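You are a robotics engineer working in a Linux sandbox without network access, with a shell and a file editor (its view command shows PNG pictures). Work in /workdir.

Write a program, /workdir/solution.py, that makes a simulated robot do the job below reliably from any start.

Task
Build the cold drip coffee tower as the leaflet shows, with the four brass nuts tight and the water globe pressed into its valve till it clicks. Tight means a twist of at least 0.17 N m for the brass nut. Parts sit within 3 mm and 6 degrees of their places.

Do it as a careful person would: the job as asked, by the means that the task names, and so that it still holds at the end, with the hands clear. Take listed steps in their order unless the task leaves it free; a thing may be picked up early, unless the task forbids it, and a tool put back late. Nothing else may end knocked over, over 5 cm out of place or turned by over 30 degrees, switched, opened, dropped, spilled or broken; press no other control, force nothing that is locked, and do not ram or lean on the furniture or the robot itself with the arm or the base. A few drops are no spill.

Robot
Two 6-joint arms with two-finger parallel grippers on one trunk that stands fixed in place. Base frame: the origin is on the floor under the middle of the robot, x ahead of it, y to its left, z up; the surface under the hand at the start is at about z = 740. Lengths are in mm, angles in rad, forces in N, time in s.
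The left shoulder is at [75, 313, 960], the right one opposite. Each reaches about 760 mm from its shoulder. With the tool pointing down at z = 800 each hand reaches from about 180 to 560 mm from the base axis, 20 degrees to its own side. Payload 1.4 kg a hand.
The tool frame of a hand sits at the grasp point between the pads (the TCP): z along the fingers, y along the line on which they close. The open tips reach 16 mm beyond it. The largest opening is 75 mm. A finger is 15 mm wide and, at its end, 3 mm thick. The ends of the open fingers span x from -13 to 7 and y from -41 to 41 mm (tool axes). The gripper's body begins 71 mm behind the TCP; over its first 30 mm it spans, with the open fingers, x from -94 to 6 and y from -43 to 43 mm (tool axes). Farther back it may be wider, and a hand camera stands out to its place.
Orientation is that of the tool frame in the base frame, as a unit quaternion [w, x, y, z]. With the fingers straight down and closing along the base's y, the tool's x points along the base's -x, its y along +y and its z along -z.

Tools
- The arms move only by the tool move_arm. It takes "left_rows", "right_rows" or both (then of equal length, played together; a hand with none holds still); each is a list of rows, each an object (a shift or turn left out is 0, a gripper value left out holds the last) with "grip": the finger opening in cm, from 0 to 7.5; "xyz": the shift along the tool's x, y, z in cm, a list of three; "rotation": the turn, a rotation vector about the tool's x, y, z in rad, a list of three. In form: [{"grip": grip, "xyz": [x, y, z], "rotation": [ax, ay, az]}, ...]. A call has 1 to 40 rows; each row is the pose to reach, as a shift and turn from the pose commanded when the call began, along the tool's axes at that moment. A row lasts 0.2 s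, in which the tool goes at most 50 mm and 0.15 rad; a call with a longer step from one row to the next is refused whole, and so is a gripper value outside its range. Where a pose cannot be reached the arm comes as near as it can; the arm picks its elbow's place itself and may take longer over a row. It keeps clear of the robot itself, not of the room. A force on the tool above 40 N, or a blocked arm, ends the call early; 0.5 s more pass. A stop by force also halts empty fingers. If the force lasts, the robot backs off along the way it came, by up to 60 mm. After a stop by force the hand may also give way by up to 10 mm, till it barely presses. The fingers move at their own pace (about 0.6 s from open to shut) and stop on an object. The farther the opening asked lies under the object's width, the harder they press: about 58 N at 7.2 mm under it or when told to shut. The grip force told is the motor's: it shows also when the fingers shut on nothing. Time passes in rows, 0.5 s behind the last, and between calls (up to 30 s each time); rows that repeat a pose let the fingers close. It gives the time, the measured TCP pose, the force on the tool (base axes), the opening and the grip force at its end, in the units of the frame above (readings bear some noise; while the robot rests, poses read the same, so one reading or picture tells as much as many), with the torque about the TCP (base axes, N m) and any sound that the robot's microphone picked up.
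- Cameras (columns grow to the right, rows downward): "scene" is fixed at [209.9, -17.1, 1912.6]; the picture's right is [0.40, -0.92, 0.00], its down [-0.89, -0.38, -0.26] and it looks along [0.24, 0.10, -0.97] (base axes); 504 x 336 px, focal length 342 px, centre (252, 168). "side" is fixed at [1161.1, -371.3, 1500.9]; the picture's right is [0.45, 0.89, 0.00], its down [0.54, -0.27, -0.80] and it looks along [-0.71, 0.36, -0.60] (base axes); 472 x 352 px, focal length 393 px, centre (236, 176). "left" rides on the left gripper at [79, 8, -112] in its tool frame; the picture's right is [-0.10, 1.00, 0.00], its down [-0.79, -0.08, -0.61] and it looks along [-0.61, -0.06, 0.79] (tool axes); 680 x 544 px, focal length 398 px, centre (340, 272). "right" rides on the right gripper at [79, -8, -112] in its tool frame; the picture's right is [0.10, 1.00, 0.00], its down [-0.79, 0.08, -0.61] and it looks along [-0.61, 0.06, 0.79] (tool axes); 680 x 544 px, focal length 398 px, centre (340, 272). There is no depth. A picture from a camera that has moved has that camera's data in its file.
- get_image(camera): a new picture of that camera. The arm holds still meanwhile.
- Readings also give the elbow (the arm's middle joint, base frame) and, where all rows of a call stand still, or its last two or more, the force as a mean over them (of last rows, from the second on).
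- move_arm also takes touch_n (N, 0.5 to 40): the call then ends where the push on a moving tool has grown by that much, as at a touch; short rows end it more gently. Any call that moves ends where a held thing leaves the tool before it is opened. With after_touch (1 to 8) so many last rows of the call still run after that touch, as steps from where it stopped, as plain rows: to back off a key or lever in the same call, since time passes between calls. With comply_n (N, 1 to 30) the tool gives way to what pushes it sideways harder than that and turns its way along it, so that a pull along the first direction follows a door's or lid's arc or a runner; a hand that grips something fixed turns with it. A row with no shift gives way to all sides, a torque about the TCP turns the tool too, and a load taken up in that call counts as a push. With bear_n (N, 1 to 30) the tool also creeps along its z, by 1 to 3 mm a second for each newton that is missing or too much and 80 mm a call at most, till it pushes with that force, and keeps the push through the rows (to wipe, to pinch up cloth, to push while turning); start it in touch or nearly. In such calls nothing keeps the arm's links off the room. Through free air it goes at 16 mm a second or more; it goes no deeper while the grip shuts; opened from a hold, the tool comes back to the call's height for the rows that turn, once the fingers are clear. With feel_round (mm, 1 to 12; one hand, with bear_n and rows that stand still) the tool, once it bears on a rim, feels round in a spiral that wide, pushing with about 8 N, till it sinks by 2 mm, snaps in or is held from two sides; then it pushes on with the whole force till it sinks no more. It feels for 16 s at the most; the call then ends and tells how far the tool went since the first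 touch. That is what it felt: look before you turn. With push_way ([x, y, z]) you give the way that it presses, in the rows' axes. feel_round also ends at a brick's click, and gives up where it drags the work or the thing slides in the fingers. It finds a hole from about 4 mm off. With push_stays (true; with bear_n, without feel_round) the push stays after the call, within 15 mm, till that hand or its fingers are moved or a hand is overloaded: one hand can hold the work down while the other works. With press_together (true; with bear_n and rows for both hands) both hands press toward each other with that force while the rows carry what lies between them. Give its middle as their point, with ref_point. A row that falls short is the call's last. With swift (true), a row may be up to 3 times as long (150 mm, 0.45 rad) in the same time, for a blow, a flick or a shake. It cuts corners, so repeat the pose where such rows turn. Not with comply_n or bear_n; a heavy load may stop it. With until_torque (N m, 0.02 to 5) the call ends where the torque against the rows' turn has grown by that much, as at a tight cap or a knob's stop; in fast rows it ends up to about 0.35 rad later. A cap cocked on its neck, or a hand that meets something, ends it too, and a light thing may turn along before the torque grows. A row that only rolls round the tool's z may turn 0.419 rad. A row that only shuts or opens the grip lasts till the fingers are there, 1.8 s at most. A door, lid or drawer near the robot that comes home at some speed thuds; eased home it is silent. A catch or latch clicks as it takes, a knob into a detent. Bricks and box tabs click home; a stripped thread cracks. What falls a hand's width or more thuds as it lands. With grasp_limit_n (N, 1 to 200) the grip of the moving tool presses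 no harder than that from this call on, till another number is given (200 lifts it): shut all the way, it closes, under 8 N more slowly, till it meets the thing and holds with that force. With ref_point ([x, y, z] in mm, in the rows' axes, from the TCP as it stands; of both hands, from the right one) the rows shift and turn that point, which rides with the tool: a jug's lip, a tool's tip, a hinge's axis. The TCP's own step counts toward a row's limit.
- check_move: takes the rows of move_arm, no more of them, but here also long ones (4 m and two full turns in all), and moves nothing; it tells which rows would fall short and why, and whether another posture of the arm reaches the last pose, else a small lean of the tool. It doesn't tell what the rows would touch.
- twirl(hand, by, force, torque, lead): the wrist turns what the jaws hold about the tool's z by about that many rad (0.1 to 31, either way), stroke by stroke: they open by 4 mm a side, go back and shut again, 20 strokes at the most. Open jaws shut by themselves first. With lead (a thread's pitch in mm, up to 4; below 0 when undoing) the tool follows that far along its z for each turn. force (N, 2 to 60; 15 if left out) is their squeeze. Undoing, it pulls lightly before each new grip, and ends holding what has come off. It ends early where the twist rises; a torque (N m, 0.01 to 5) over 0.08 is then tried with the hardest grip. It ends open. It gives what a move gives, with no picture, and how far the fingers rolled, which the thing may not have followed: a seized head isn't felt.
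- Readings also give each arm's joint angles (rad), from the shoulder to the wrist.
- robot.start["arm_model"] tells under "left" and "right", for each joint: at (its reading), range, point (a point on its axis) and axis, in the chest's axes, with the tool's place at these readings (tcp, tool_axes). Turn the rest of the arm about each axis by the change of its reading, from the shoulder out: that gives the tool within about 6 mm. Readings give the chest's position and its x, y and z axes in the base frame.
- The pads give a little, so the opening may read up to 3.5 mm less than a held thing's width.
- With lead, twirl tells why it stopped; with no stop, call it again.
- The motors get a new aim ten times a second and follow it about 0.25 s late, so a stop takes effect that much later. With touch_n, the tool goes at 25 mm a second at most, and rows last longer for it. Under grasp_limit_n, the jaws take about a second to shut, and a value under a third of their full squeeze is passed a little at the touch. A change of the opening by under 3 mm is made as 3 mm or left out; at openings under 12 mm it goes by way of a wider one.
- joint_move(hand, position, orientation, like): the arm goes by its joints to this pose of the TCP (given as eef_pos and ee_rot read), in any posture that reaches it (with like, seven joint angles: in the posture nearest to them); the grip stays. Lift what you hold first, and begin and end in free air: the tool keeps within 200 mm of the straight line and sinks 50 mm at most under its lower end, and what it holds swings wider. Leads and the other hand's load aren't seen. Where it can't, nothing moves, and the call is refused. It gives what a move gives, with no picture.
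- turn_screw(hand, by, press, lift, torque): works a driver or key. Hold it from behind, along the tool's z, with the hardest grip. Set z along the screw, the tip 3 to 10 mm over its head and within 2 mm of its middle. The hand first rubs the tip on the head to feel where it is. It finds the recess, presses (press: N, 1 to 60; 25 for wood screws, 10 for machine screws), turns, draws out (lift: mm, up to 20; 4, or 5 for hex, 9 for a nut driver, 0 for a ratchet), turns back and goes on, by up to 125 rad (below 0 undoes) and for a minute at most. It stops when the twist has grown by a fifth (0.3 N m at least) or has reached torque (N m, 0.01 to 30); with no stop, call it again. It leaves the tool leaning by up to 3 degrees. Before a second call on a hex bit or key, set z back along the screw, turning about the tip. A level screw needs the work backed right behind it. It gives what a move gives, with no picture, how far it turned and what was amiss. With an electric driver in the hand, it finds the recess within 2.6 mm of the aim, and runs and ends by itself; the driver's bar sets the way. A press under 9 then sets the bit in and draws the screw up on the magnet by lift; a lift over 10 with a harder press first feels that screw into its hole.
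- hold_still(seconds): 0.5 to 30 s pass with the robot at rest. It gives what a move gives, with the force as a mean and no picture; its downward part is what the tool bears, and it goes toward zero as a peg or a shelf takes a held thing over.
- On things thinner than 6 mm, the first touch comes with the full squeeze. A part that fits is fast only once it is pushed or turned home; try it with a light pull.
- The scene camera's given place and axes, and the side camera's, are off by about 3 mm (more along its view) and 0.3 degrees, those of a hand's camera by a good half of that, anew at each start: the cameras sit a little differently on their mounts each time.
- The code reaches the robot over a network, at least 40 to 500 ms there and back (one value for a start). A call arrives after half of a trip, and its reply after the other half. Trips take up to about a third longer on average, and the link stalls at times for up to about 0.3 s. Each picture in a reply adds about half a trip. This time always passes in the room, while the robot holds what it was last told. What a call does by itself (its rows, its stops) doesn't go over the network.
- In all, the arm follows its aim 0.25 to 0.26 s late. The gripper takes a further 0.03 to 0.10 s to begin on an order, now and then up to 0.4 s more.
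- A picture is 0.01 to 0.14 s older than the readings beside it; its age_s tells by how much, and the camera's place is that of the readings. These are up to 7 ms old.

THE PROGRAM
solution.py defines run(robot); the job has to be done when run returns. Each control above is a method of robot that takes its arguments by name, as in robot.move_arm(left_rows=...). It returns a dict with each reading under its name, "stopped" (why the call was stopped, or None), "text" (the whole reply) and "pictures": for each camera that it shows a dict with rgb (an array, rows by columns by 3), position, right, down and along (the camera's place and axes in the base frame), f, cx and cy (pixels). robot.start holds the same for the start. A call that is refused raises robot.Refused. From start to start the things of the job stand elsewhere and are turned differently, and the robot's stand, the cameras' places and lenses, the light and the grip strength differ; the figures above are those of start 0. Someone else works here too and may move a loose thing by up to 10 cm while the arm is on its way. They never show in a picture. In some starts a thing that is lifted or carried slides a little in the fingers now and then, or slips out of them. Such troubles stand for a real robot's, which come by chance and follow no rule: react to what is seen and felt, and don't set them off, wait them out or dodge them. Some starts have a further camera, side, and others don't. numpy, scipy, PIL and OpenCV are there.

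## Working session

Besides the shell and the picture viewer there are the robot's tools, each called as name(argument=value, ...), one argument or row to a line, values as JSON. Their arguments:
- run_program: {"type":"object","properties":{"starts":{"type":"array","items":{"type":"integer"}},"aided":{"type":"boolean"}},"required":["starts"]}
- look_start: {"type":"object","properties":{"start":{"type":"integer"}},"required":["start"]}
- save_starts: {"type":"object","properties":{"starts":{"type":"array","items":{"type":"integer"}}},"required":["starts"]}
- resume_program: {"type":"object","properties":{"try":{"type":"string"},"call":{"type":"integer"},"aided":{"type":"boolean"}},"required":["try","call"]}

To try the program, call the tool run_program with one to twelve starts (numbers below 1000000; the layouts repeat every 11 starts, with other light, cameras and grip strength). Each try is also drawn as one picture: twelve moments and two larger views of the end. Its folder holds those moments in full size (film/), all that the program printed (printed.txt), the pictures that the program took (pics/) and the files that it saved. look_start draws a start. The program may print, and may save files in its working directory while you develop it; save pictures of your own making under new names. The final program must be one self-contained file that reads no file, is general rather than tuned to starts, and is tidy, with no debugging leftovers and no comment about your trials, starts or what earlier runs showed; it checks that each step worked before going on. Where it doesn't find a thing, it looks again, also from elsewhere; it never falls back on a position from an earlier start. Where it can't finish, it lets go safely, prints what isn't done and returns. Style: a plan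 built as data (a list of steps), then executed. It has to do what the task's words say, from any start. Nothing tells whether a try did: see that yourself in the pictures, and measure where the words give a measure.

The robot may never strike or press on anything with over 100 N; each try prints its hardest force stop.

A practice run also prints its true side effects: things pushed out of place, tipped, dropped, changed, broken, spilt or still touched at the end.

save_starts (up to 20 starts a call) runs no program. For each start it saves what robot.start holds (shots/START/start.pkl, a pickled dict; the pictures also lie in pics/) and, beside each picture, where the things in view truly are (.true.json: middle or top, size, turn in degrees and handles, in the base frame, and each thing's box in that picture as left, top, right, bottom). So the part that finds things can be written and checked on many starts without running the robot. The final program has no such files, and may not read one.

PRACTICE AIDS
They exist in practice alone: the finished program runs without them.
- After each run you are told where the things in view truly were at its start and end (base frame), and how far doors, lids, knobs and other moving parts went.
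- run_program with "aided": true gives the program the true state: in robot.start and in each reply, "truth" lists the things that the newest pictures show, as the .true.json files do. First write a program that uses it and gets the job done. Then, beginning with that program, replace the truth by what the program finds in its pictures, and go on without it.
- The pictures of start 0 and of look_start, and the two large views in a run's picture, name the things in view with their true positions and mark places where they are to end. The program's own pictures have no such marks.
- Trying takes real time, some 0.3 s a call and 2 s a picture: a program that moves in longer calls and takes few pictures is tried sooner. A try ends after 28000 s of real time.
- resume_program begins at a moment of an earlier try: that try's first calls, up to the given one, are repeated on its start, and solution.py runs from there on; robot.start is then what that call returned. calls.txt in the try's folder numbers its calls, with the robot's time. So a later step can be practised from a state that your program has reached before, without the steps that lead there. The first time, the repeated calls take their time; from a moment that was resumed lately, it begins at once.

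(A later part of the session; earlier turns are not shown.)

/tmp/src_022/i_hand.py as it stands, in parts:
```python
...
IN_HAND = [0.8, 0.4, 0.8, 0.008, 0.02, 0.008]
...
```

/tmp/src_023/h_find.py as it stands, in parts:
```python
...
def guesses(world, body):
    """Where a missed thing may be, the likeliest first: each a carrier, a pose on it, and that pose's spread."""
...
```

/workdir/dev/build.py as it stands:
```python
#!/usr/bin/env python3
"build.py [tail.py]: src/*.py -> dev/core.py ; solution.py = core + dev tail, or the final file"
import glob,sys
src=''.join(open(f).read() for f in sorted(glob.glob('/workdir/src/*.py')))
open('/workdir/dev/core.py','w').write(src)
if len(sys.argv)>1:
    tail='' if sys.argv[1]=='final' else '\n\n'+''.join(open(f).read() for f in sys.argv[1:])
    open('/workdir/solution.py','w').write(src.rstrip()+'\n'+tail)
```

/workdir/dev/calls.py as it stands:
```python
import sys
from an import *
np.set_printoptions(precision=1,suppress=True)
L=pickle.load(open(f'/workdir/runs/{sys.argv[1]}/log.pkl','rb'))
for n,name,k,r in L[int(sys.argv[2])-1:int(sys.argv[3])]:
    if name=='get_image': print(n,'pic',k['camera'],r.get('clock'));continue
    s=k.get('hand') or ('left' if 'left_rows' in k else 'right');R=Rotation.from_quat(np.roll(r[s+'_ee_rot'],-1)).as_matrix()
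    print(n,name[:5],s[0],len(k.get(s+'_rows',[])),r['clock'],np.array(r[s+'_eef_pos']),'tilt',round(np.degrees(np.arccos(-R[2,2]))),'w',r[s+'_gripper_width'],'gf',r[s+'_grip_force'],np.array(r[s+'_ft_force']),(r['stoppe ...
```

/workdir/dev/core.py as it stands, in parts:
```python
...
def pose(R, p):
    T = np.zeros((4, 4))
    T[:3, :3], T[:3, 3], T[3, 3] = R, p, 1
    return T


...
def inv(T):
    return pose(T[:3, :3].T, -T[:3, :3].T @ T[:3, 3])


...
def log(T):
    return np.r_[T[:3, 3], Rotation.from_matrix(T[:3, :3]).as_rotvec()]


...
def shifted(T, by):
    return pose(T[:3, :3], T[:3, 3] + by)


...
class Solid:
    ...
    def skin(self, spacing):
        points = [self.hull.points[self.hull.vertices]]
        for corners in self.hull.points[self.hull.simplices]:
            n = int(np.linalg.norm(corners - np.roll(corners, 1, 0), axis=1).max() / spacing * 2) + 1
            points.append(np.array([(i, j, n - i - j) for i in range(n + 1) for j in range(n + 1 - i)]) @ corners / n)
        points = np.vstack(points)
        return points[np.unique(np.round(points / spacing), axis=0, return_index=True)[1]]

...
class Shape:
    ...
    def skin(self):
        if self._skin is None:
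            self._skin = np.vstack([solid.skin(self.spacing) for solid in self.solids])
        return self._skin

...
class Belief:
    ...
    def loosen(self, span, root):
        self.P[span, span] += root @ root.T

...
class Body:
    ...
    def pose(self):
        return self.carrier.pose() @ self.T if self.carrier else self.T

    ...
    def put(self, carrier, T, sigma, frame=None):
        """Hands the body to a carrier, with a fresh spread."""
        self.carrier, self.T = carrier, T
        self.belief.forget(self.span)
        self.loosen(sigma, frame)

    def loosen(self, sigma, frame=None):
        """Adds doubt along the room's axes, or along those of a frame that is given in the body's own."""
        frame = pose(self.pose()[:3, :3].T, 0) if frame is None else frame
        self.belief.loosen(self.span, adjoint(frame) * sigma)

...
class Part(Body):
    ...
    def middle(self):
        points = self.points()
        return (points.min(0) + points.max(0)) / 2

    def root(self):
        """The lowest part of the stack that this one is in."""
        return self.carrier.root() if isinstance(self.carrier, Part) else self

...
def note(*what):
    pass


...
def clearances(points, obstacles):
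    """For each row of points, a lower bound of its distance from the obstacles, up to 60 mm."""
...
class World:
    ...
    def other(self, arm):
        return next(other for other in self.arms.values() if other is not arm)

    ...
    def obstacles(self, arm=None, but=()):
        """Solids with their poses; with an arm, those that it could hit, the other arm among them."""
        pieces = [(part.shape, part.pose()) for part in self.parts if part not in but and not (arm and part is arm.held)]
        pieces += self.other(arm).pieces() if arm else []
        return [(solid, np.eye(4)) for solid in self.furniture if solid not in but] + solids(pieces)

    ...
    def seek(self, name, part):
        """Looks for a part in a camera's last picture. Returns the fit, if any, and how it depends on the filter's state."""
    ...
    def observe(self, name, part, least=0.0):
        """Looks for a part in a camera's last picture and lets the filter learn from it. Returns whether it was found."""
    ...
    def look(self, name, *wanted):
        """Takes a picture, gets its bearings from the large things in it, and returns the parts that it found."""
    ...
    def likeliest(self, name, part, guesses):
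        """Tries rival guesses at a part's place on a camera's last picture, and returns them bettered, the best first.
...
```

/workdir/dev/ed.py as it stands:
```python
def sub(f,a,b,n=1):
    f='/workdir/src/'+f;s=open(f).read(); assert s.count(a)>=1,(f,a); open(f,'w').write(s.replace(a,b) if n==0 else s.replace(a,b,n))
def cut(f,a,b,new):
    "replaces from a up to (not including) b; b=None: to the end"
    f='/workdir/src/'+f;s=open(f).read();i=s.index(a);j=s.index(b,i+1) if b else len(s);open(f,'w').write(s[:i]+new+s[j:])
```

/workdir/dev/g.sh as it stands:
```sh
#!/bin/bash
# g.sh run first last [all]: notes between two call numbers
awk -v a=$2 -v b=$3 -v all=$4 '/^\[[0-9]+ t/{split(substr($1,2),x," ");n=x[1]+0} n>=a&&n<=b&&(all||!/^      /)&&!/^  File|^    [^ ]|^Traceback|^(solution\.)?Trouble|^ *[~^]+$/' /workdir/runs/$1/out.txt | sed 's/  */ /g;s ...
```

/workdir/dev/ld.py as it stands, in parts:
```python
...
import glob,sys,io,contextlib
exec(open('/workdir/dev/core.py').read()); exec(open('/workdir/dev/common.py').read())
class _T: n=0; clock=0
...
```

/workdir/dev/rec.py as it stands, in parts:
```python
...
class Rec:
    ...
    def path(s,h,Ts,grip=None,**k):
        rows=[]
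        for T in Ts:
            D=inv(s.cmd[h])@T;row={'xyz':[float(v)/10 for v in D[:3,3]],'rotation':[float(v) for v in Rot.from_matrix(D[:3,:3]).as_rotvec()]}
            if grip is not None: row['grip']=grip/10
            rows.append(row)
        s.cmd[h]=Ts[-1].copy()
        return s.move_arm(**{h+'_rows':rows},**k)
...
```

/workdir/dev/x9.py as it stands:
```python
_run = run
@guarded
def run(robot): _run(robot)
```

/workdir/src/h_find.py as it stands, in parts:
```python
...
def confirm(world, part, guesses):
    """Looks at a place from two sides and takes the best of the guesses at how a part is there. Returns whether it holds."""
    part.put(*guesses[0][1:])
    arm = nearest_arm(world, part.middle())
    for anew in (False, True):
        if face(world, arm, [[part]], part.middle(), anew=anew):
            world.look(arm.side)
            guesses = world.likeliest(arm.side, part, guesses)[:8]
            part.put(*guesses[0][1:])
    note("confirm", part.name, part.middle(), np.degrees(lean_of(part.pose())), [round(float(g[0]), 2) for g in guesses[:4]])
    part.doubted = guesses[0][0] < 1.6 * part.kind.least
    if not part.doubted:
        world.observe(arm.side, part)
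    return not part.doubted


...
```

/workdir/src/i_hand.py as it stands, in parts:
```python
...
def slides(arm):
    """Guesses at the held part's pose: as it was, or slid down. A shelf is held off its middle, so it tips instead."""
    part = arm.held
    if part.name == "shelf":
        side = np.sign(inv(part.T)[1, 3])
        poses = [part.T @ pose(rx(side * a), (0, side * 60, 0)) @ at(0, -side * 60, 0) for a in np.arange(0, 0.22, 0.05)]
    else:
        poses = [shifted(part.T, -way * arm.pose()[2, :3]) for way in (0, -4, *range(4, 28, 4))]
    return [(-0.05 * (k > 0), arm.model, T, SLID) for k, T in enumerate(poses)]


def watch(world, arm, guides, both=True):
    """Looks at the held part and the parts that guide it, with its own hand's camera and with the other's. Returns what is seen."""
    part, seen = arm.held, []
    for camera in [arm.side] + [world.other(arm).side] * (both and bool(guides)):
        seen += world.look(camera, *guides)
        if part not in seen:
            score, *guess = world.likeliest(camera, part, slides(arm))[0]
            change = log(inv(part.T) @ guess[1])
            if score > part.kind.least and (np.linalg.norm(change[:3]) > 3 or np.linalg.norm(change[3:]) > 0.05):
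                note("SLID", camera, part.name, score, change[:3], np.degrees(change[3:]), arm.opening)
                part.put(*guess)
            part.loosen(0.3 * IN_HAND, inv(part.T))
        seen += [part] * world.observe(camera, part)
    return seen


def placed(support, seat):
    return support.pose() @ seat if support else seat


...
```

```bash
cd /workdir && dev/g.sh 024_start3 282 352 all | cut -c1-120 | head -120; cat dev/s.py
```

```text
[282 t602] confirm dark pillar [377.02 -500.97 749.68] 89.62 [1.23, 1.18, 1.03, 0.93]
 right dark pillar ok 0.77 s1 n215 d[0.5 -0. -0.5]
[282 t602] fit dark pillar right 0.0 72.0 [-10.79 0. 96.61]
 right dark pillar ok 0.84 s2 n106 d[-1.7 0.3 -0.6]
 right dark pillar ok 0.82 s2 n105 d[-0.3 0.3 -0.4]
[287 t613] pick miss [-0.83 0.89 -1.9] [-0.37 -0.5 -0.13]
[291 t622] closed 19.0 [-0.21 -1.14 0.9] [0.12 0. -0.12]
[292 t624] lifted 19.0 [1.7 -1. -2.4]
 right shelf ok 0.85 s4 n185 d[2.4 -2.2 -0.]
 right shelf ok 0.81 s1 n161 d[-0.3 0.2 0.2]
 right base NO 
 right dark pillar NO 0.38 s2 n94 d[-0.9 0.4 -1.]
 right dark pillar NO 0.31 s1 n92 d[-0.8 0.2 0.1]
 right dark pillar NO 0.38 s4 n94 d[-0.9 0.4 2.3]
 right dark pillar NO 0.34 s1 n92 d[-0.9 0.4 0.]
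 right dark pillar NO 0.36 s2 n89 d[-0.9 0.4 -0.6]
 right dark pillar NO 0.39 s2 n89 d[-0.9 0.6 -0.6]
 right dark pillar NO 0.39 s6 n87 d[-0.7 0.5 -3.5]
 right dark pillar NO 0.42 s2 n86 d[-0.8 0.6 -0.1]
 right dark pillar NO 0.43 s2 n90 d[-2.8 -0.6 -0.6]
 left glass rack ok 0.69 s3 n209 d[-2.3 -2. 2.]
 left base ok 0.79 s3 n352 d[-0. 0.1 -0.5]
 left dark pillar ok 0.72 s4 n64 d[-3.5 -0.5 -1.2]
 right shelf ok 0.83 s1 n212 d[-0.2 0.9 1.1]
 right shelf ok 0.76 s0 n148 d[-0.3 0.1 0.]
 right base NO 
 right dark pillar NO 0.40 s2 n91 d[0.2 -0.8 -2.1]
 right dark pillar NO 0.33 s1 n93 d[0.2 -0.7 0.2]
 right dark pillar NO 0.41 s2 n90 d[0.3 -0.7 1.5]
 right dark pillar NO 0.36 s1 n90 d[0.2 -0.7 -0.6]
 right dark pillar NO 0.39 s1 n89 d[0.3 -0.7 -0.]
 right dark pillar NO 0.39 s1 n88 d[0.3 -0.7 1.]
 right dark pillar NO 0.39 s1 n87 d[0.3 -0.8 0.4]
 right dark pillar NO 0.44 s1 n85 d[0.2 -0.8 -0.6]
 right dark pillar NO 0.35 s1 n91 d[-0.2 -0.9 -0.1]
 left glass rack ok 0.69 s1 n205 d[0.3 -0.1 0.3]
 left base ok 0.77 s1 n353 d[-0.2 -0.2 -0.1]
 left dark pillar ok 0.65 s2 n75 d[0.5 -0.1 -2.2]
 left dark pillar ok 0.63 s13 n74 d[0.6 0.2 -5.9]
 left dark pillar ok 0.68 s1 n75 d[0.4 -0.4 1.6]
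 left dark pillar ok 0.66 s11 n75 d[0.2 -0.7 5.2]
 left dark pillar ok 0.46 s1 n77 d[-0.3 -0.2 -0.6]
 left dark pillar NO 0.43 s3 n74 d[0.3 -0.6 2.9]
 left dark pillar NO 0.44 s12 n77 d[-0.6 -0.7 5.2]
 left dark pillar NO 0.45 s1 n62 d[-0.5 -0.2 -0.1]
 left dark pillar NO 0.32 s1 n72 d[0.6 0.1 -0.2]
p: the dark pillar can't be made out in the hand
<run_path>.Trouble: the dark pillar can't be made out in the hand
[307 t655] MISHAP
[313 t667] TRUE found dark pillar ([469.0, -50.0, 848.0], -69.0, 1) mine [472.81 -47.95 851.91] 0.49 -69.09
 right shelf ok 0.82 s0 n136 d[-0.3 0.1 -0.2]
 right shelf ok 0.85 s0 n132 d[0.1 -0.1 0.]
 right base NO 
 right dark pillar NO 0.41 s2 n91 d[0.1 -0.8 -2.]
 right dark pillar NO 0.34 s1 n94 d[0.2 -0.7 -0.8]
 right dark pillar NO 0.40 s1 n90 d[0.3 -0.7 1.2]
 right dark pillar NO 0.37 s1 n90 d[0.3 -0.7 -0.6]
 right dark pillar NO 0.40 s2 n89 d[0.2 -0.9 -1.7]
 right dark pillar NO 0.40 s2 n87 d[0.2 -0.8 -1.8]
 right dark pillar NO 0.42 s6 n85 d[0.3 -0.8 -3.6]
 right dark pillar NO 0.42 s1 n85 d[0.3 -0.8 -0.7]
 right dark pillar NO 0.36 s1 n90 d[-0. -0.9 -0.]
 left glass rack ok 0.78 s3 n304 d[-2.1 -1.6 1.3]
 left base ok 0.80 s2 n293 d[0.2 -0.2 -0.5]
 left dark pillar NO 0.40 s7 n127 d[-0.1 -0.4 -1.5]
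 right shelf ok 0.83 s1 n251 d[-0.2 0.4 0.2]
 right shelf ok 0.76 s0 n150 d[-0.2 0.1 0.1]
 right base NO 
 right dark pillar NO 0.39 s3 n91 d[0.2 -0.8 -2.1]
 right dark pillar NO 0.32 s1 n93 d[0.2 -0.8 0.2]
 right dark pillar NO 0.40 s2 n90 d[0.3 -0.7 1.5]
 right dark pillar NO 0.35 s1 n90 d[0.2 -0.8 0.2]
 right dark pillar NO 0.36 s1 n89 d[0.3 -0.8 -0.3]
 right dark pillar NO 0.37 s1 n87 d[0.2 -0.9 -0.9]
 right dark pillar NO 0.39 s1 n86 d[0.3 -0.9 -0.1]
 right dark pillar NO 0.43 s1 n85 d[0.3 -0.9 -0.9]
 right dark pillar NO 0.34 s1 n91 d[-0. -0.9 -0.1]
 left glass rack ok 0.77 s0 n303 d[0.1 -0.3 0.1]
 left base ok 0.80 s1 n266 d[0. -0.3 -0.]
 left dark pillar ok 0.65 s3 n137 d[0.4 -0.2 -2.5]
 left dark pillar ok 0.63 s15 n138 d[0.5 -0. -6.3]
 left dark pillar ok 0.64 s1 n139 d[0.4 -0.4 1.4]
 left dark pillar ok 0.63 s10 n139 d[0.3 -0.6 5.2]
 left dark pillar ok 0.47 s1 n140 d[0.4 -0.2 -1.1]
 left dark pillar ok 0.46 s1 n143 d[0.4 -0.2 1.1]
 left dark pillar ok 0.45 s1 n130 d[0.5 -0.3 -0.]
 left dark pillar NO 0.42 s1 n134 d[0.5 -0.3 0.6]
 left dark pillar NO 0.44 s6 n138 d[0.5 0.2 -1.5]
p: the dark pillar can't be made out in the hand
<run_path>.Trouble: the dark pillar can't be made out in the hand
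[325 t684] MISHAP
[331 t696] TRUE found dark pillar ([467.0, -52.0, 845.0], -69.0, 1) mine [470.68 -48.73 848.45] 0.01 -69.28
 right shelf ok 0.79 s5 n151 d[2. -1.4 0.6]
 right shelf ok 0.83 s0 n143 d[0.2 -0.1 0.2]
 right base NO 
 right dark pillar NO 0.43 s2 n91 d[0.1 -0.8 -2.]
 right dark pillar NO 0.34 s1 n92 d[0.2 -0.7 -0.]
 right dark pillar NO 0.43 s2 n90 d[0.3 -0.8 1.5]
 right dark pillar NO 0.36 s1 n90 d[0.2 -0.8 -0.2]
 right dark pillar NO 0.36 s2 n88 d[0.2 -0.9 -1.3]
 right dark pillar NO 0.40 s2 n87 d[0.2 -0.8 -1.7]
 right dark pillar NO 0.41 s6 n85 d[0.2 -0.9 -3.6]
 right dark pillar ok 0.46 s1 n85 d[0.2 -0.8 -0.5]
 right dark pillar NO 0.36 s1 n91 d[-0.1 -0.9 -0.1]
 left glass rack ok 0.70 s2 n165 d[-1.1 -1.5 1.5]
 left base ok 0.83 s4 n430 d[-0.6 -1.2 -0.2]
 left dark pillar ok 0.71 s2 n89 d[0.2 1. -0.6]
 right shelf ok 0.82 s1 n275 d[0.2 0.3 0.5]
 right shelf ok 0.76 s0 n155 d[-0.2 0.1 0.1]
 right base NO 
 right dark pillar NO 0.39 s4 n90 d[0.4 -1.4 -1.8]
 right dark pillar NO 0.35 s3 n91 d[0.4 -1.3 -0.2]
 right dark pillar NO 0.39 s4 n92 d[0.5 -1.3 1.6]
 right dark pillar NO 0.38 s3 n90 d[0.4 -1.4 -0.5]
 right dark pillar NO 0.39 s3 n89 d[0.5 -1.4 0.4]
 right dark pillar NO 0.40 s4 n87 d[0.5 -1.5 -1.2]
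 right dark pillar NO 0.40 s3 n86 d[0.5 -1.5 -0.]
 right dark pillar NO 0.42 s4 n86 d[0.4 -1.6 -0.5]
 right dark pillar NO 0.33 s3 n91 d[-0.1 -1.6 -0.4]
 left glass rack ok 0.75 s0 n152 d[-0.1 -0.1 0.2]
#!/usr/bin/env python3
"s.py run first last [scale] [cols] [plain]: the pictures of these calls with the fitted edges"
from an import *
import sys
run,a,b=sys.argv[1],int(sys.argv[2]),int(sys.argv[3]);sc=float(sys.argv[4]) if len(sys.argv)>4 else .9;cols=int(sys.argv[5]) if len(sys.argv)>5 else 3
S=shots('/workdir/runs/'+run);ims=[]
for n,f in files(run).items():
    if a<=n<=b:
        im=cv2.resize(cv2.imread(f),None,fx=sc,fy=sc,interpolation=cv2.INTER_CUBIC);t=''
        for s in S:
            if s['file']==f:
                t+=f" {s['name'][:6]}{s['score']:.2f}"
                for p in s['px'] if len(sys.argv)<7 else []: cv2.circle(im,tuple(np.round(((p+.5)*sc-.5)*16).astype(int)),10,(255,0,255) if s['ok'] else (0,0,255),-1,cv2.LINE_AA,4)
        cv2.putText(im,f'{n} {f.split("_")[-1][0]}'+t,(2,im.shape[0]-6),0,.42,(0,255,255));ims.append(im)
sheet(ims,min(cols,len(ims)))
```

```bash
cd /workdir && export OMP_NUM_THREADS=1 OPENBLAS_NUM_THREADS=1; cd dev; (timeout 1500 python3 dry.py 1 2 3 4 5 > /tmp/dryA.txt 2>&1 &) ; cd ..; dev/g.sh 024_start2 127 173 | cut -c1-150; python3 dev/calls.py 024_start2 143 147
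```

```text
[127 t310] confirm nut [379.55 -250.22 748.24] 0.0 [1.44, 0.91, 0.85, 0.8]
[127 t310] drag right 0.36 51.0 [-81.3 -51.89 32.73] [431.93 36.94] -42.81
[136 t332] pinch 11.1 [0.99 -0.49 2.72]
[138 t334] slip 6.43 10.9 [-1.65 0.31 2.94] [646.84 -8.01] -63.64
[140 t336] slip 8.15 10.9 [-1.2 0.38 3.23] [637.77 -7.76] -60.43
[142 t339] slip 9.32 10.9 [-0.97 0.27 3.41] [625.32 -5.23] -57.05
[144 t342] slip 10.28 10.9 [-1.63 -0.37 3.57] [611.06 -2.68] -54.36
[145 t345] STOP right stopped in row 7 (right hand): the arm was blocked; the commanded pose is now the measured one 10.9 [1.4 -0.1 0.2] None
[146 t345] slip 12.3 10.9 [-3.45 -1.79 3.4] [599.7 -2.27] -53.08
[147 t349] STOP right stopped in row 8 (right hand): the arm was blocked; the commanded pose is now the measured one 10.9 [0.6 -0.9 1.3] None
[148 t349] slip 13.19 10.9 [-2.44 -1.01 3.34] [583.31 2.42] -50.6
[149 t352] STOP right stopped in row 9 (right hand): the arm was blocked; the commanded pose is now the measured one 10.9 [0. -0.3 1.4] None
[150 t352] slip 13.7 10.9 [-1.98 -0.84 3.54] [566.43 6.52] -48.57
[151 t356] STOP right stopped in row 10 (right hand): the arm was blocked; the commanded pose is now the measured one 10.9 [-0.2 0.7 1.6] None
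[152 t356] slip 13.66 10.9 [-2.12 -1.11 3.65] [545.93 11.29] -47.05
[153 t360] STOP right stopped in row 10 (right hand): the arm was blocked; the commanded pose is now the measured one 10.9 [2.1 1.8 0.4] None
[154 t360] slip 13.84 10.9 [-2.38 -1.35 3.82] [525.92 15.74] -46.01
[155 t364] STOP right stopped in row 9 (right hand): the arm was blocked; the commanded pose is now the measured one 10.9 [1.3 -0.7 1.5] None
[156 t364] slip 14.0 10.9 [-2.57 -1.23 3.94] [509.75 19.4] -45.1
[157 t368] STOP right stopped in row 10 (right hand): the arm was blocked; the commanded pose is now the measured one 10.9 [0.3 -0.6 0.5] None
[158 t368] slip 14.0 10.9 [-2.73 -1.7 4.08] [494.63 22.47] -44.47
[159 t372] STOP right stopped in row 9 (right hand): the arm was blocked; the commanded pose is now the measured one 10.9 [0.4 -0.8 -0.5] None
[160 t372] slip 14.0 10.9 [-2.82 -1.39 4.21] [478.24 25.57] -44.13
[162 t375] slip 13.57 10.9 [-1.85 -1.67 4.85] [456.39 35.16] -42.86
[164 t377] slip 13.76 11.1 [-2.39 -2.37 4.92] [444.11 38.4] -41.91
[165 t380] STOP right stopped in row 4 (right hand): the arm was blocked; the commanded pose is now the measured one 10.9 [-0.4 -1.7 3.] None
[166 t380] slip 14.0 10.9 [-5.04 -4.76 4.5] [448.21 34.8] -42.83
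[168 t383] slip 13.71 10.9 [-2.31 -2.05 4.61] [434.07 39.73] -41.63
[172 t388] base at [438.63 34.41 739.9] -42.17
[172 t388] drag left 0.24 44.0 [63.73 -56.3 33.48] [415.95 13.71] -62.89
143 move_ r 7 341.9 [508.7  42.  772.8] tilt 52 w 10.9 gf 52.0 [11.2 -1.7  2.1]  
144 pic right None
145 move_ r 7 345.1 [497.9  38.8 775.4] tilt 53 w 10.9 gf 51.9 [ 1.4 -0.1  0.2] stopped in row 7 (right hand): the arm was blocked; the comm 
146 pic right None
147 move_ r 8 348.6 [482.5  39.2 775.5] tilt 52 w 10.9 gf 51.8 [ 0.6 -0.9  1.3] stopped in row 8 (right hand): the arm was blocked; the comm 
```

```bash
cd /workdir && export OMP_NUM_THREADS=1 OPENBLAS_NUM_THREADS=1; cd dev; python3 s.py 024_start3 294 303 0.8 2 plain; cp ../v/a.png ../v/b.png; python3 s.py 024_start3 210 214 0.8 2
```

```text
(no output)
```

View /workdir/v/b.png

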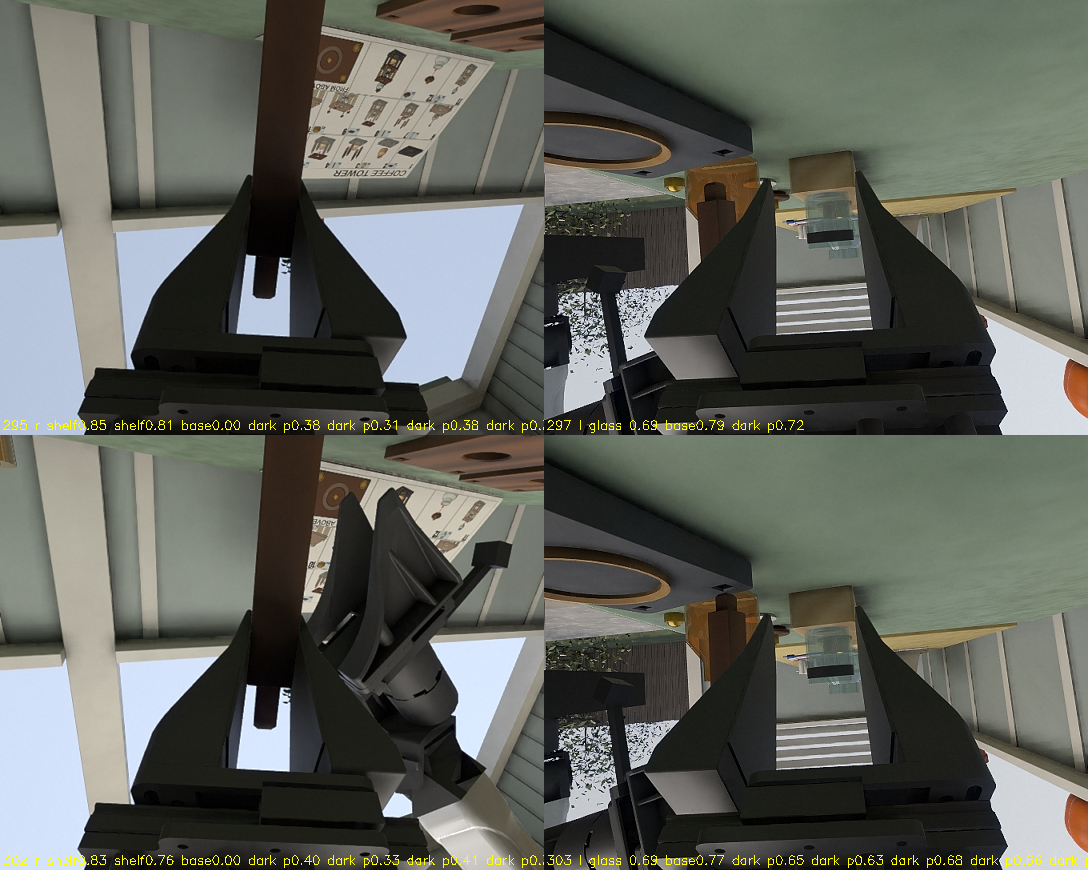

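View /workdir/v/a.png

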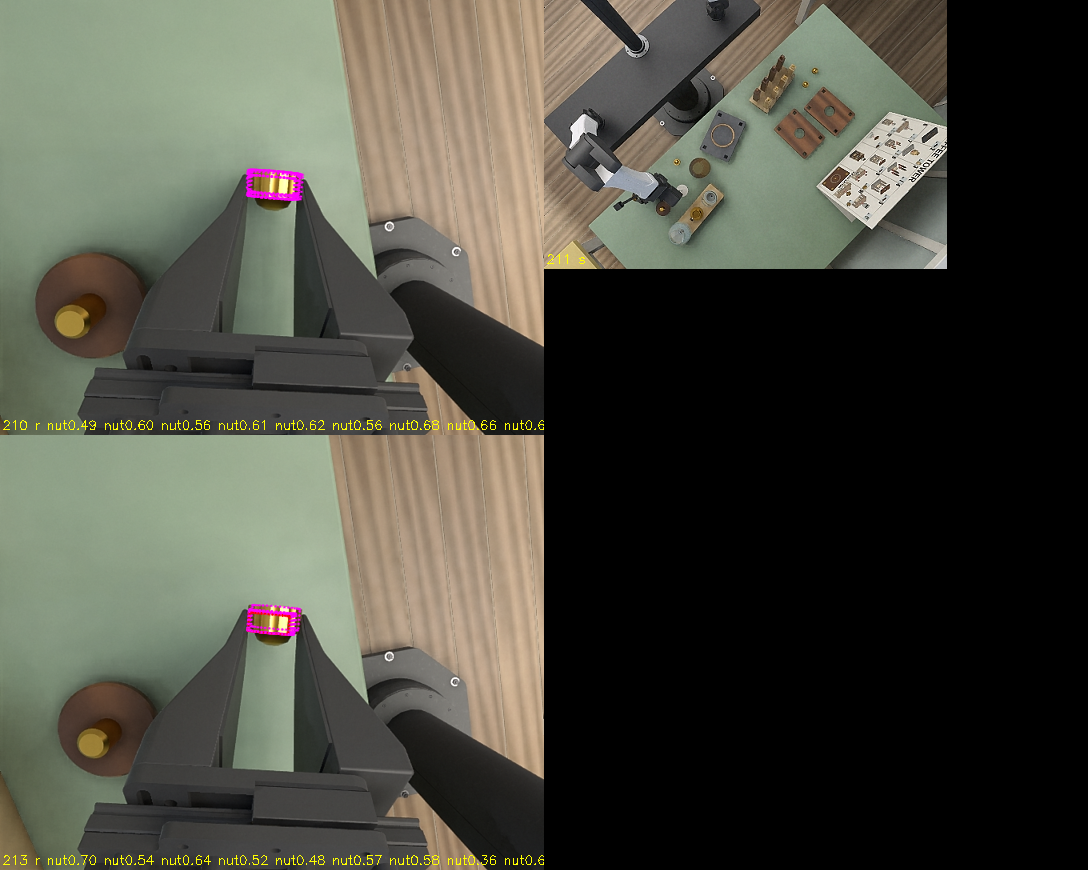

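```bash
cd /workdir && cat > /tmp/e.py <<'E'
import sys;sys.path.insert(0,'/workdir/dev')
from ed import *
cut('i_hand.py','def watch(','def placed(','''def watch(world, arm, guides, both=True):
    """Looks at the held part and the parts that guide it, with its own hand's camera and with the other's. Returns what is seen."""
    part, seen = arm.held, []
    for camera in [arm.side] + [world.other(arm).side] * (both and bool(guides)):
        seen += world.look(camera, *guides)
        if part not in seen:
            part.loosen(0.3 * IN_HAND, inv(part.T))
            score, *guess = world.likeliest(camera, part, slides(arm))[0]
            change = log(inv(part.T) @ guess[1])
            slid = np.linalg.norm(change[:3]) > 3 or np.linalg.norm(change[3:]) > 0.05
            if score > part.kind.least and (slid or not world.seek(camera, part)[0]):
                note("SLID", camera, part.name, score, change[:3], np.degrees(change[3:]), arm.opening)
                part.put(*guess)
        seen += [part] * world.observe(camera, part)
    return seen


''')
sub('i_hand.py','''        poses = [shifted(part.T, -way * arm.pose()[2, :3]) for way in (0, -4, *range(4, 28, 4))]''',
'''        most = np.ptp(part.shape.skin(), axis=0).max() / 5
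        poses = [shifted(part.T, -way * arm.pose()[2, :3]) for way in (0, -4, *np.arange(4, most, 4))]''')
sub('h_find.py','''    part.doubted = guesses[0][0] < 1.6 * part.kind.least
''','''    others = world.obstacles(but=[*world.furniture, *(other for other in world.parts if other.root() is part.root())])
    part.doubted = guesses[0][0] < 1.6 * part.kind.least or clearances(np.array([[part.middle()]]), others)[0] < 0
''')
E
python3 /tmp/e.py; sleep 240; cat /tmp/dryA.txt | cut -c1-130
```

```text
start 1
  [12s t42] aside left [332. 130. 740.] 0.0 0 0
  [12s t42] fit nut left 0.0 16.0 [-0.979  0.979 19.786]
  [17s t74] aside right [ 332. -140.  740.] 0.0 0 0
  [17s t74] fit nut right 0.0 16.0 [-0.979 -0.979 19.786]
  tow [-70. -45.] right 0.55 [488.  30.] -87 -> [420.   9.] -44 19s
  [19s t112] fit carafe right 0.0 30.0 [-4.123 -1.105 85.392]
  [24s t144] fit dark pillar left 0.0 44.0 [-0.    -3.523 91.769]
  [27s t193] fit dark pillar left 0.0 23.0 [-0.    -3.013 92.98 ]
  [29s t231] fit dark pillar left 0.0 44.0 [-0.    -3.523 91.769]
  [32s t281] fit dark pillar left 0.0 23.0 [-0.    -3.013 92.98 ]
  [38s t332] fit shelf left 0.0 37.0 [  5.625 -40.     17.787]
  [40s t369] fit cup right 0.0 58.0 [ 0.933 -3.481 31.894]
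  [41s t414] fit filter right 0.0 37.0 [-4.514  0.    73.99 ]
  [42s t461] fit pale pillar left 0.0 51.0 [-0.    -3.59  80.334]
  [45s t507] fit pale pillar left 0.0 30.0 [-0.    -3.232 81.598]
  [46s t539] fit pale pillar left 0.0 51.0 [-0.    -3.59  80.334]
  [48s t587] fit pale pillar left 0.0 30.0 [-0.    -3.232 81.598]
  [50s t626] fit shelf left 0.0 37.0 [ -5.625 -40.     17.787]
  [58s t671] fit nut right 0.0 44.0 [-4.877 -4.877 17.721]
  [61s t713] swing right 44.0 0.0 0.72
  [62s t834] fit nut right 0.0 30.0 [-3.696 -2.134 19.092]
  [66s t865] swing right 37.0 0.0 1.02
  [68s t951] fit nut left 0.0 37.0 [-3.977  3.977 18.487]
  [72s t994] swing left 37.0 0.0 1.12
  [73s t1079] fit nut left 0.0 44.0 [-4.877  4.877 17.721]
  [77s t1124] swing left 30.0 0.0 1.07
  [77s t1210] fit valve right 0.0 65.0 [  6.    -10.03   19.884]
  [80s t1257] fit globe right 0.0 72.0 [-0.    -3.471 76.025]
   give [ 0.     0.163  0.13   0.304 -0.315  0.   ]
  [83s t1291] fit lid right 0.0 52.0 [-7.945 -2.129 30.964]
start 2
  [94s t45] aside right [ 348. -120.  740.] 0.0 0 0
  [94s t45] fit nut right 0.0 16.0 [-0.979 -0.979 19.786]
  [100s t76] aside left [408. 420. 740.] 0.0 0 0
  [100s t76] fit nut left 0.0 16.0 [-1.338  0.358 19.786]
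  [107s t118] aside right [ 378. -190.  740.] 0.0 0 0
  [107s t118] fit nut right 0.0 23.0 [-2.014 -2.014 19.528]
  [111s t152] aside right [ 378. -260.  740.] 0.0 0 0
  [111s t152] fit nut right 0.0 16.0 [-1.2   -0.693 19.786]
  tow [ 70. -45.] left 1.41 [580.  32.] -72 -> [498.  -4.] -110 113s
  tow [-70. -45.] left 0.74 [498.  -4.] -110 -> [410.  11.] -63 113s
  [113s t186] fit carafe right 0.0 23.0 [-2.751 -0.737 85.828]
  [118s t218] fit dark pillar right 0.0 51.0 [ 3.59  -0.    91.334]
  [123s t266] fit dark pillar left 0.0 30.0 [-0.    -3.232 92.598]
  [127s t312] fit dark pillar left 0.0 44.0 [-0.    -3.523 91.769]
  [129s t361] fit dark pillar left 0.0 23.0 [-0.    -3.013 92.98 ]
  [133s t398] fit shelf left 0.0 37.0 [-5.625 40.    17.787]
  [135s t436] fit cup right 0.0 37.0 [-0.    -3.403 33.192]
  [137s t481] fit filter right 0.0 37.0 [-4.36  -1.168 73.99 ]
  [138s t517] fit pale pillar left 0.0 51.0 [-0.    -3.59  80.334]
  [141s t565] fit pale pillar left 0.0 30.0 [-0.    -3.232 81.598]
  [144s t605] fit pale pillar left 0.0 51.0 [-0.    -3.59  80.334]
  [148s t658] fit pale pillar left 0.0 30.0 [-0.    -3.232 81.598]
  [149s t693] fit shelf left 0.0 37.0 [ -5.625 -40.     17.787]
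  [154s t730] fit nut right 0.0 44.0 [-5.973 -3.449 17.721]
  [159s t776] swing right 44.0 0.0 0.92
  [161s t887] fit nut right 0.0 30.0 [-4.123 -1.105 19.092]
  [165s t917] swing right 30.0 0.0 1.02
  [166s t1001] fit nut left 0.0 37.0 [-5.433 -1.456 18.487]
  [167s t1041] swing left 30.0 0.0 1.02
  [168s t1133] fit nut right 0.0 37.0 [-5.625  0.    18.487]
  [171s t1174] swing left 37.0 0.0 1.15
  [172s t1269] fit valve right 0.0 65.0 [  6.    -10.03   19.884]
  [174s t1313] fit globe right 0.0 65.0 [-0.922 -3.443 76.455]
   give [0.    0.164 0.138 0.373 0.254 0.   ]
  [176s t1345] fit lid right 0.0 52.0 [-7.945  2.129 30.964]
start 3
  [188s t45] aside left [ 346. -130.  740.] 0.0 0 0
  [188s t45] fit nut left 0.0 30.0 [-3.018  3.018 19.092]
  [197s t80] aside left [366. 420. 740.] 0.0 0 0
  [197s t80] fit nut left 0.0 16.0 [-1.338  0.358 19.786]
  [205s t119] aside left [ 356. -200.  740.] 0.0 0 0
  [205s t119] fit nut left 0.0 37.0 [-3.977  3.977 18.487]
  [215s t155] aside left [466. 420. 740.] 0.0 0 0
  [215s t155] fit nut left 0.0 16.0 [-1.385  0.    19.786]
  tow [-70. -45.] right 2.36 [568.  30.] -116 -> [421.  13.] -40 217s
  [217s t191] fit carafe right 0.0 23.0 [-2.751 -0.737 85.828]
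  [223s t224] fit dark pillar left 0.0 44.0 [-0.    -3.523 91.769]
  [227s t274] fit dark pillar left 0.0 23.0 [-0.    -3.013 92.98 ]
  [228s t309] fit dark pillar left 0.0 44.0 [-0.    -3.523 91.769]
  [231s t358] fit dark pillar left 0.0 23.0 [-0.    -3.013 92.98 ]
  [236s t407] fit shelf left 0.0 37.0 [ -5.625 -40.     17.787]
  [238s t444] fit cup right 0.0 37.0 [-0.    -3.403 33.192]
  [239s t489] fit filter right 0.0 37.0 [-4.514  0.    73.99 ]
  [240s t525] fit pale pillar left 0.0 51.0 [-0.    -3.59  80.334]
  [243s t572] fit pale pillar left 0.0 30.0 [-0.    -3.232 81.598]
  [244s t609] fit pale pillar left 0.0 51.0 [-0.    -3.59  80.334]
  [247s t659] fit pale pillar left 0.0 30.0 [-0.    -3.232 81.598]
  [250s t708] fit shelf left 0.0 37.0 [-5.625 40.    17.787]
  [254s t744] fit nut left 0.0 44.0 [-4.877  4.877 17.721]
  [257s t785] swing right 44.0 0.0 0.67
  [258s t915] fit nut right 0.0 37.0 [-5.433 -1.456 18.487]
  [262s t952] swing right 37.0 0.0 1.02
  [263s t1037] fit nut left 0.0 37.0 [-5.433 -1.456 18.487]
  [265s t1070] swing left 30.0 0.0 1.07
  [265s t1162] fit nut left 0.0 30.0 [-4.123 -1.105 19.092]
  [267s t1197] swing left 30.0 0.0 1.07
  [268s t1282] fit valve right 0.0 65.0 [  6.    -10.03   19.884]
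  [270s t1328] fit globe right 0.0 72.0 [-0.898 -3.353 76.025]
   give [ 0.     0.165  0.131  0.312  0.309 -0.   ]
  [271s t1362] fit lid right 0.0 52.0 [-7.945  2.129 30.964]
start 4
  [280s t37] aside left [340. 160. 740.] 0.0 0 0
  [280s t37] fit nut left 0.0 16.0 [-1.2    0.693 19.786]
```

```bash
cd /workdir && sleep 100; grep -c . /tmp/dryA.txt; grep "TROUBLE\|^start\|lid" /tmp/dryA.txt; python3 dev/build.py dev/common.py dev/x9.py; cp -r src /tmp/src_025
```

```text
169
start 1
  [83s t1291] fit lid right 0.0 52.0 [-7.945 -2.129 30.964]
start 2
  [176s t1345] fit lid right 0.0 52.0 [-7.945  2.129 30.964]
start 3
  [271s t1362] fit lid right 0.0 52.0 [-7.945  2.129 30.964]
start 4
  [338s t1295] fit lid right 0.0 52.0 [-8.225  0.    30.964]
start 5
  [427s t1331] fit lid right 0.0 52.0 [-8.225  0.    30.964]
```

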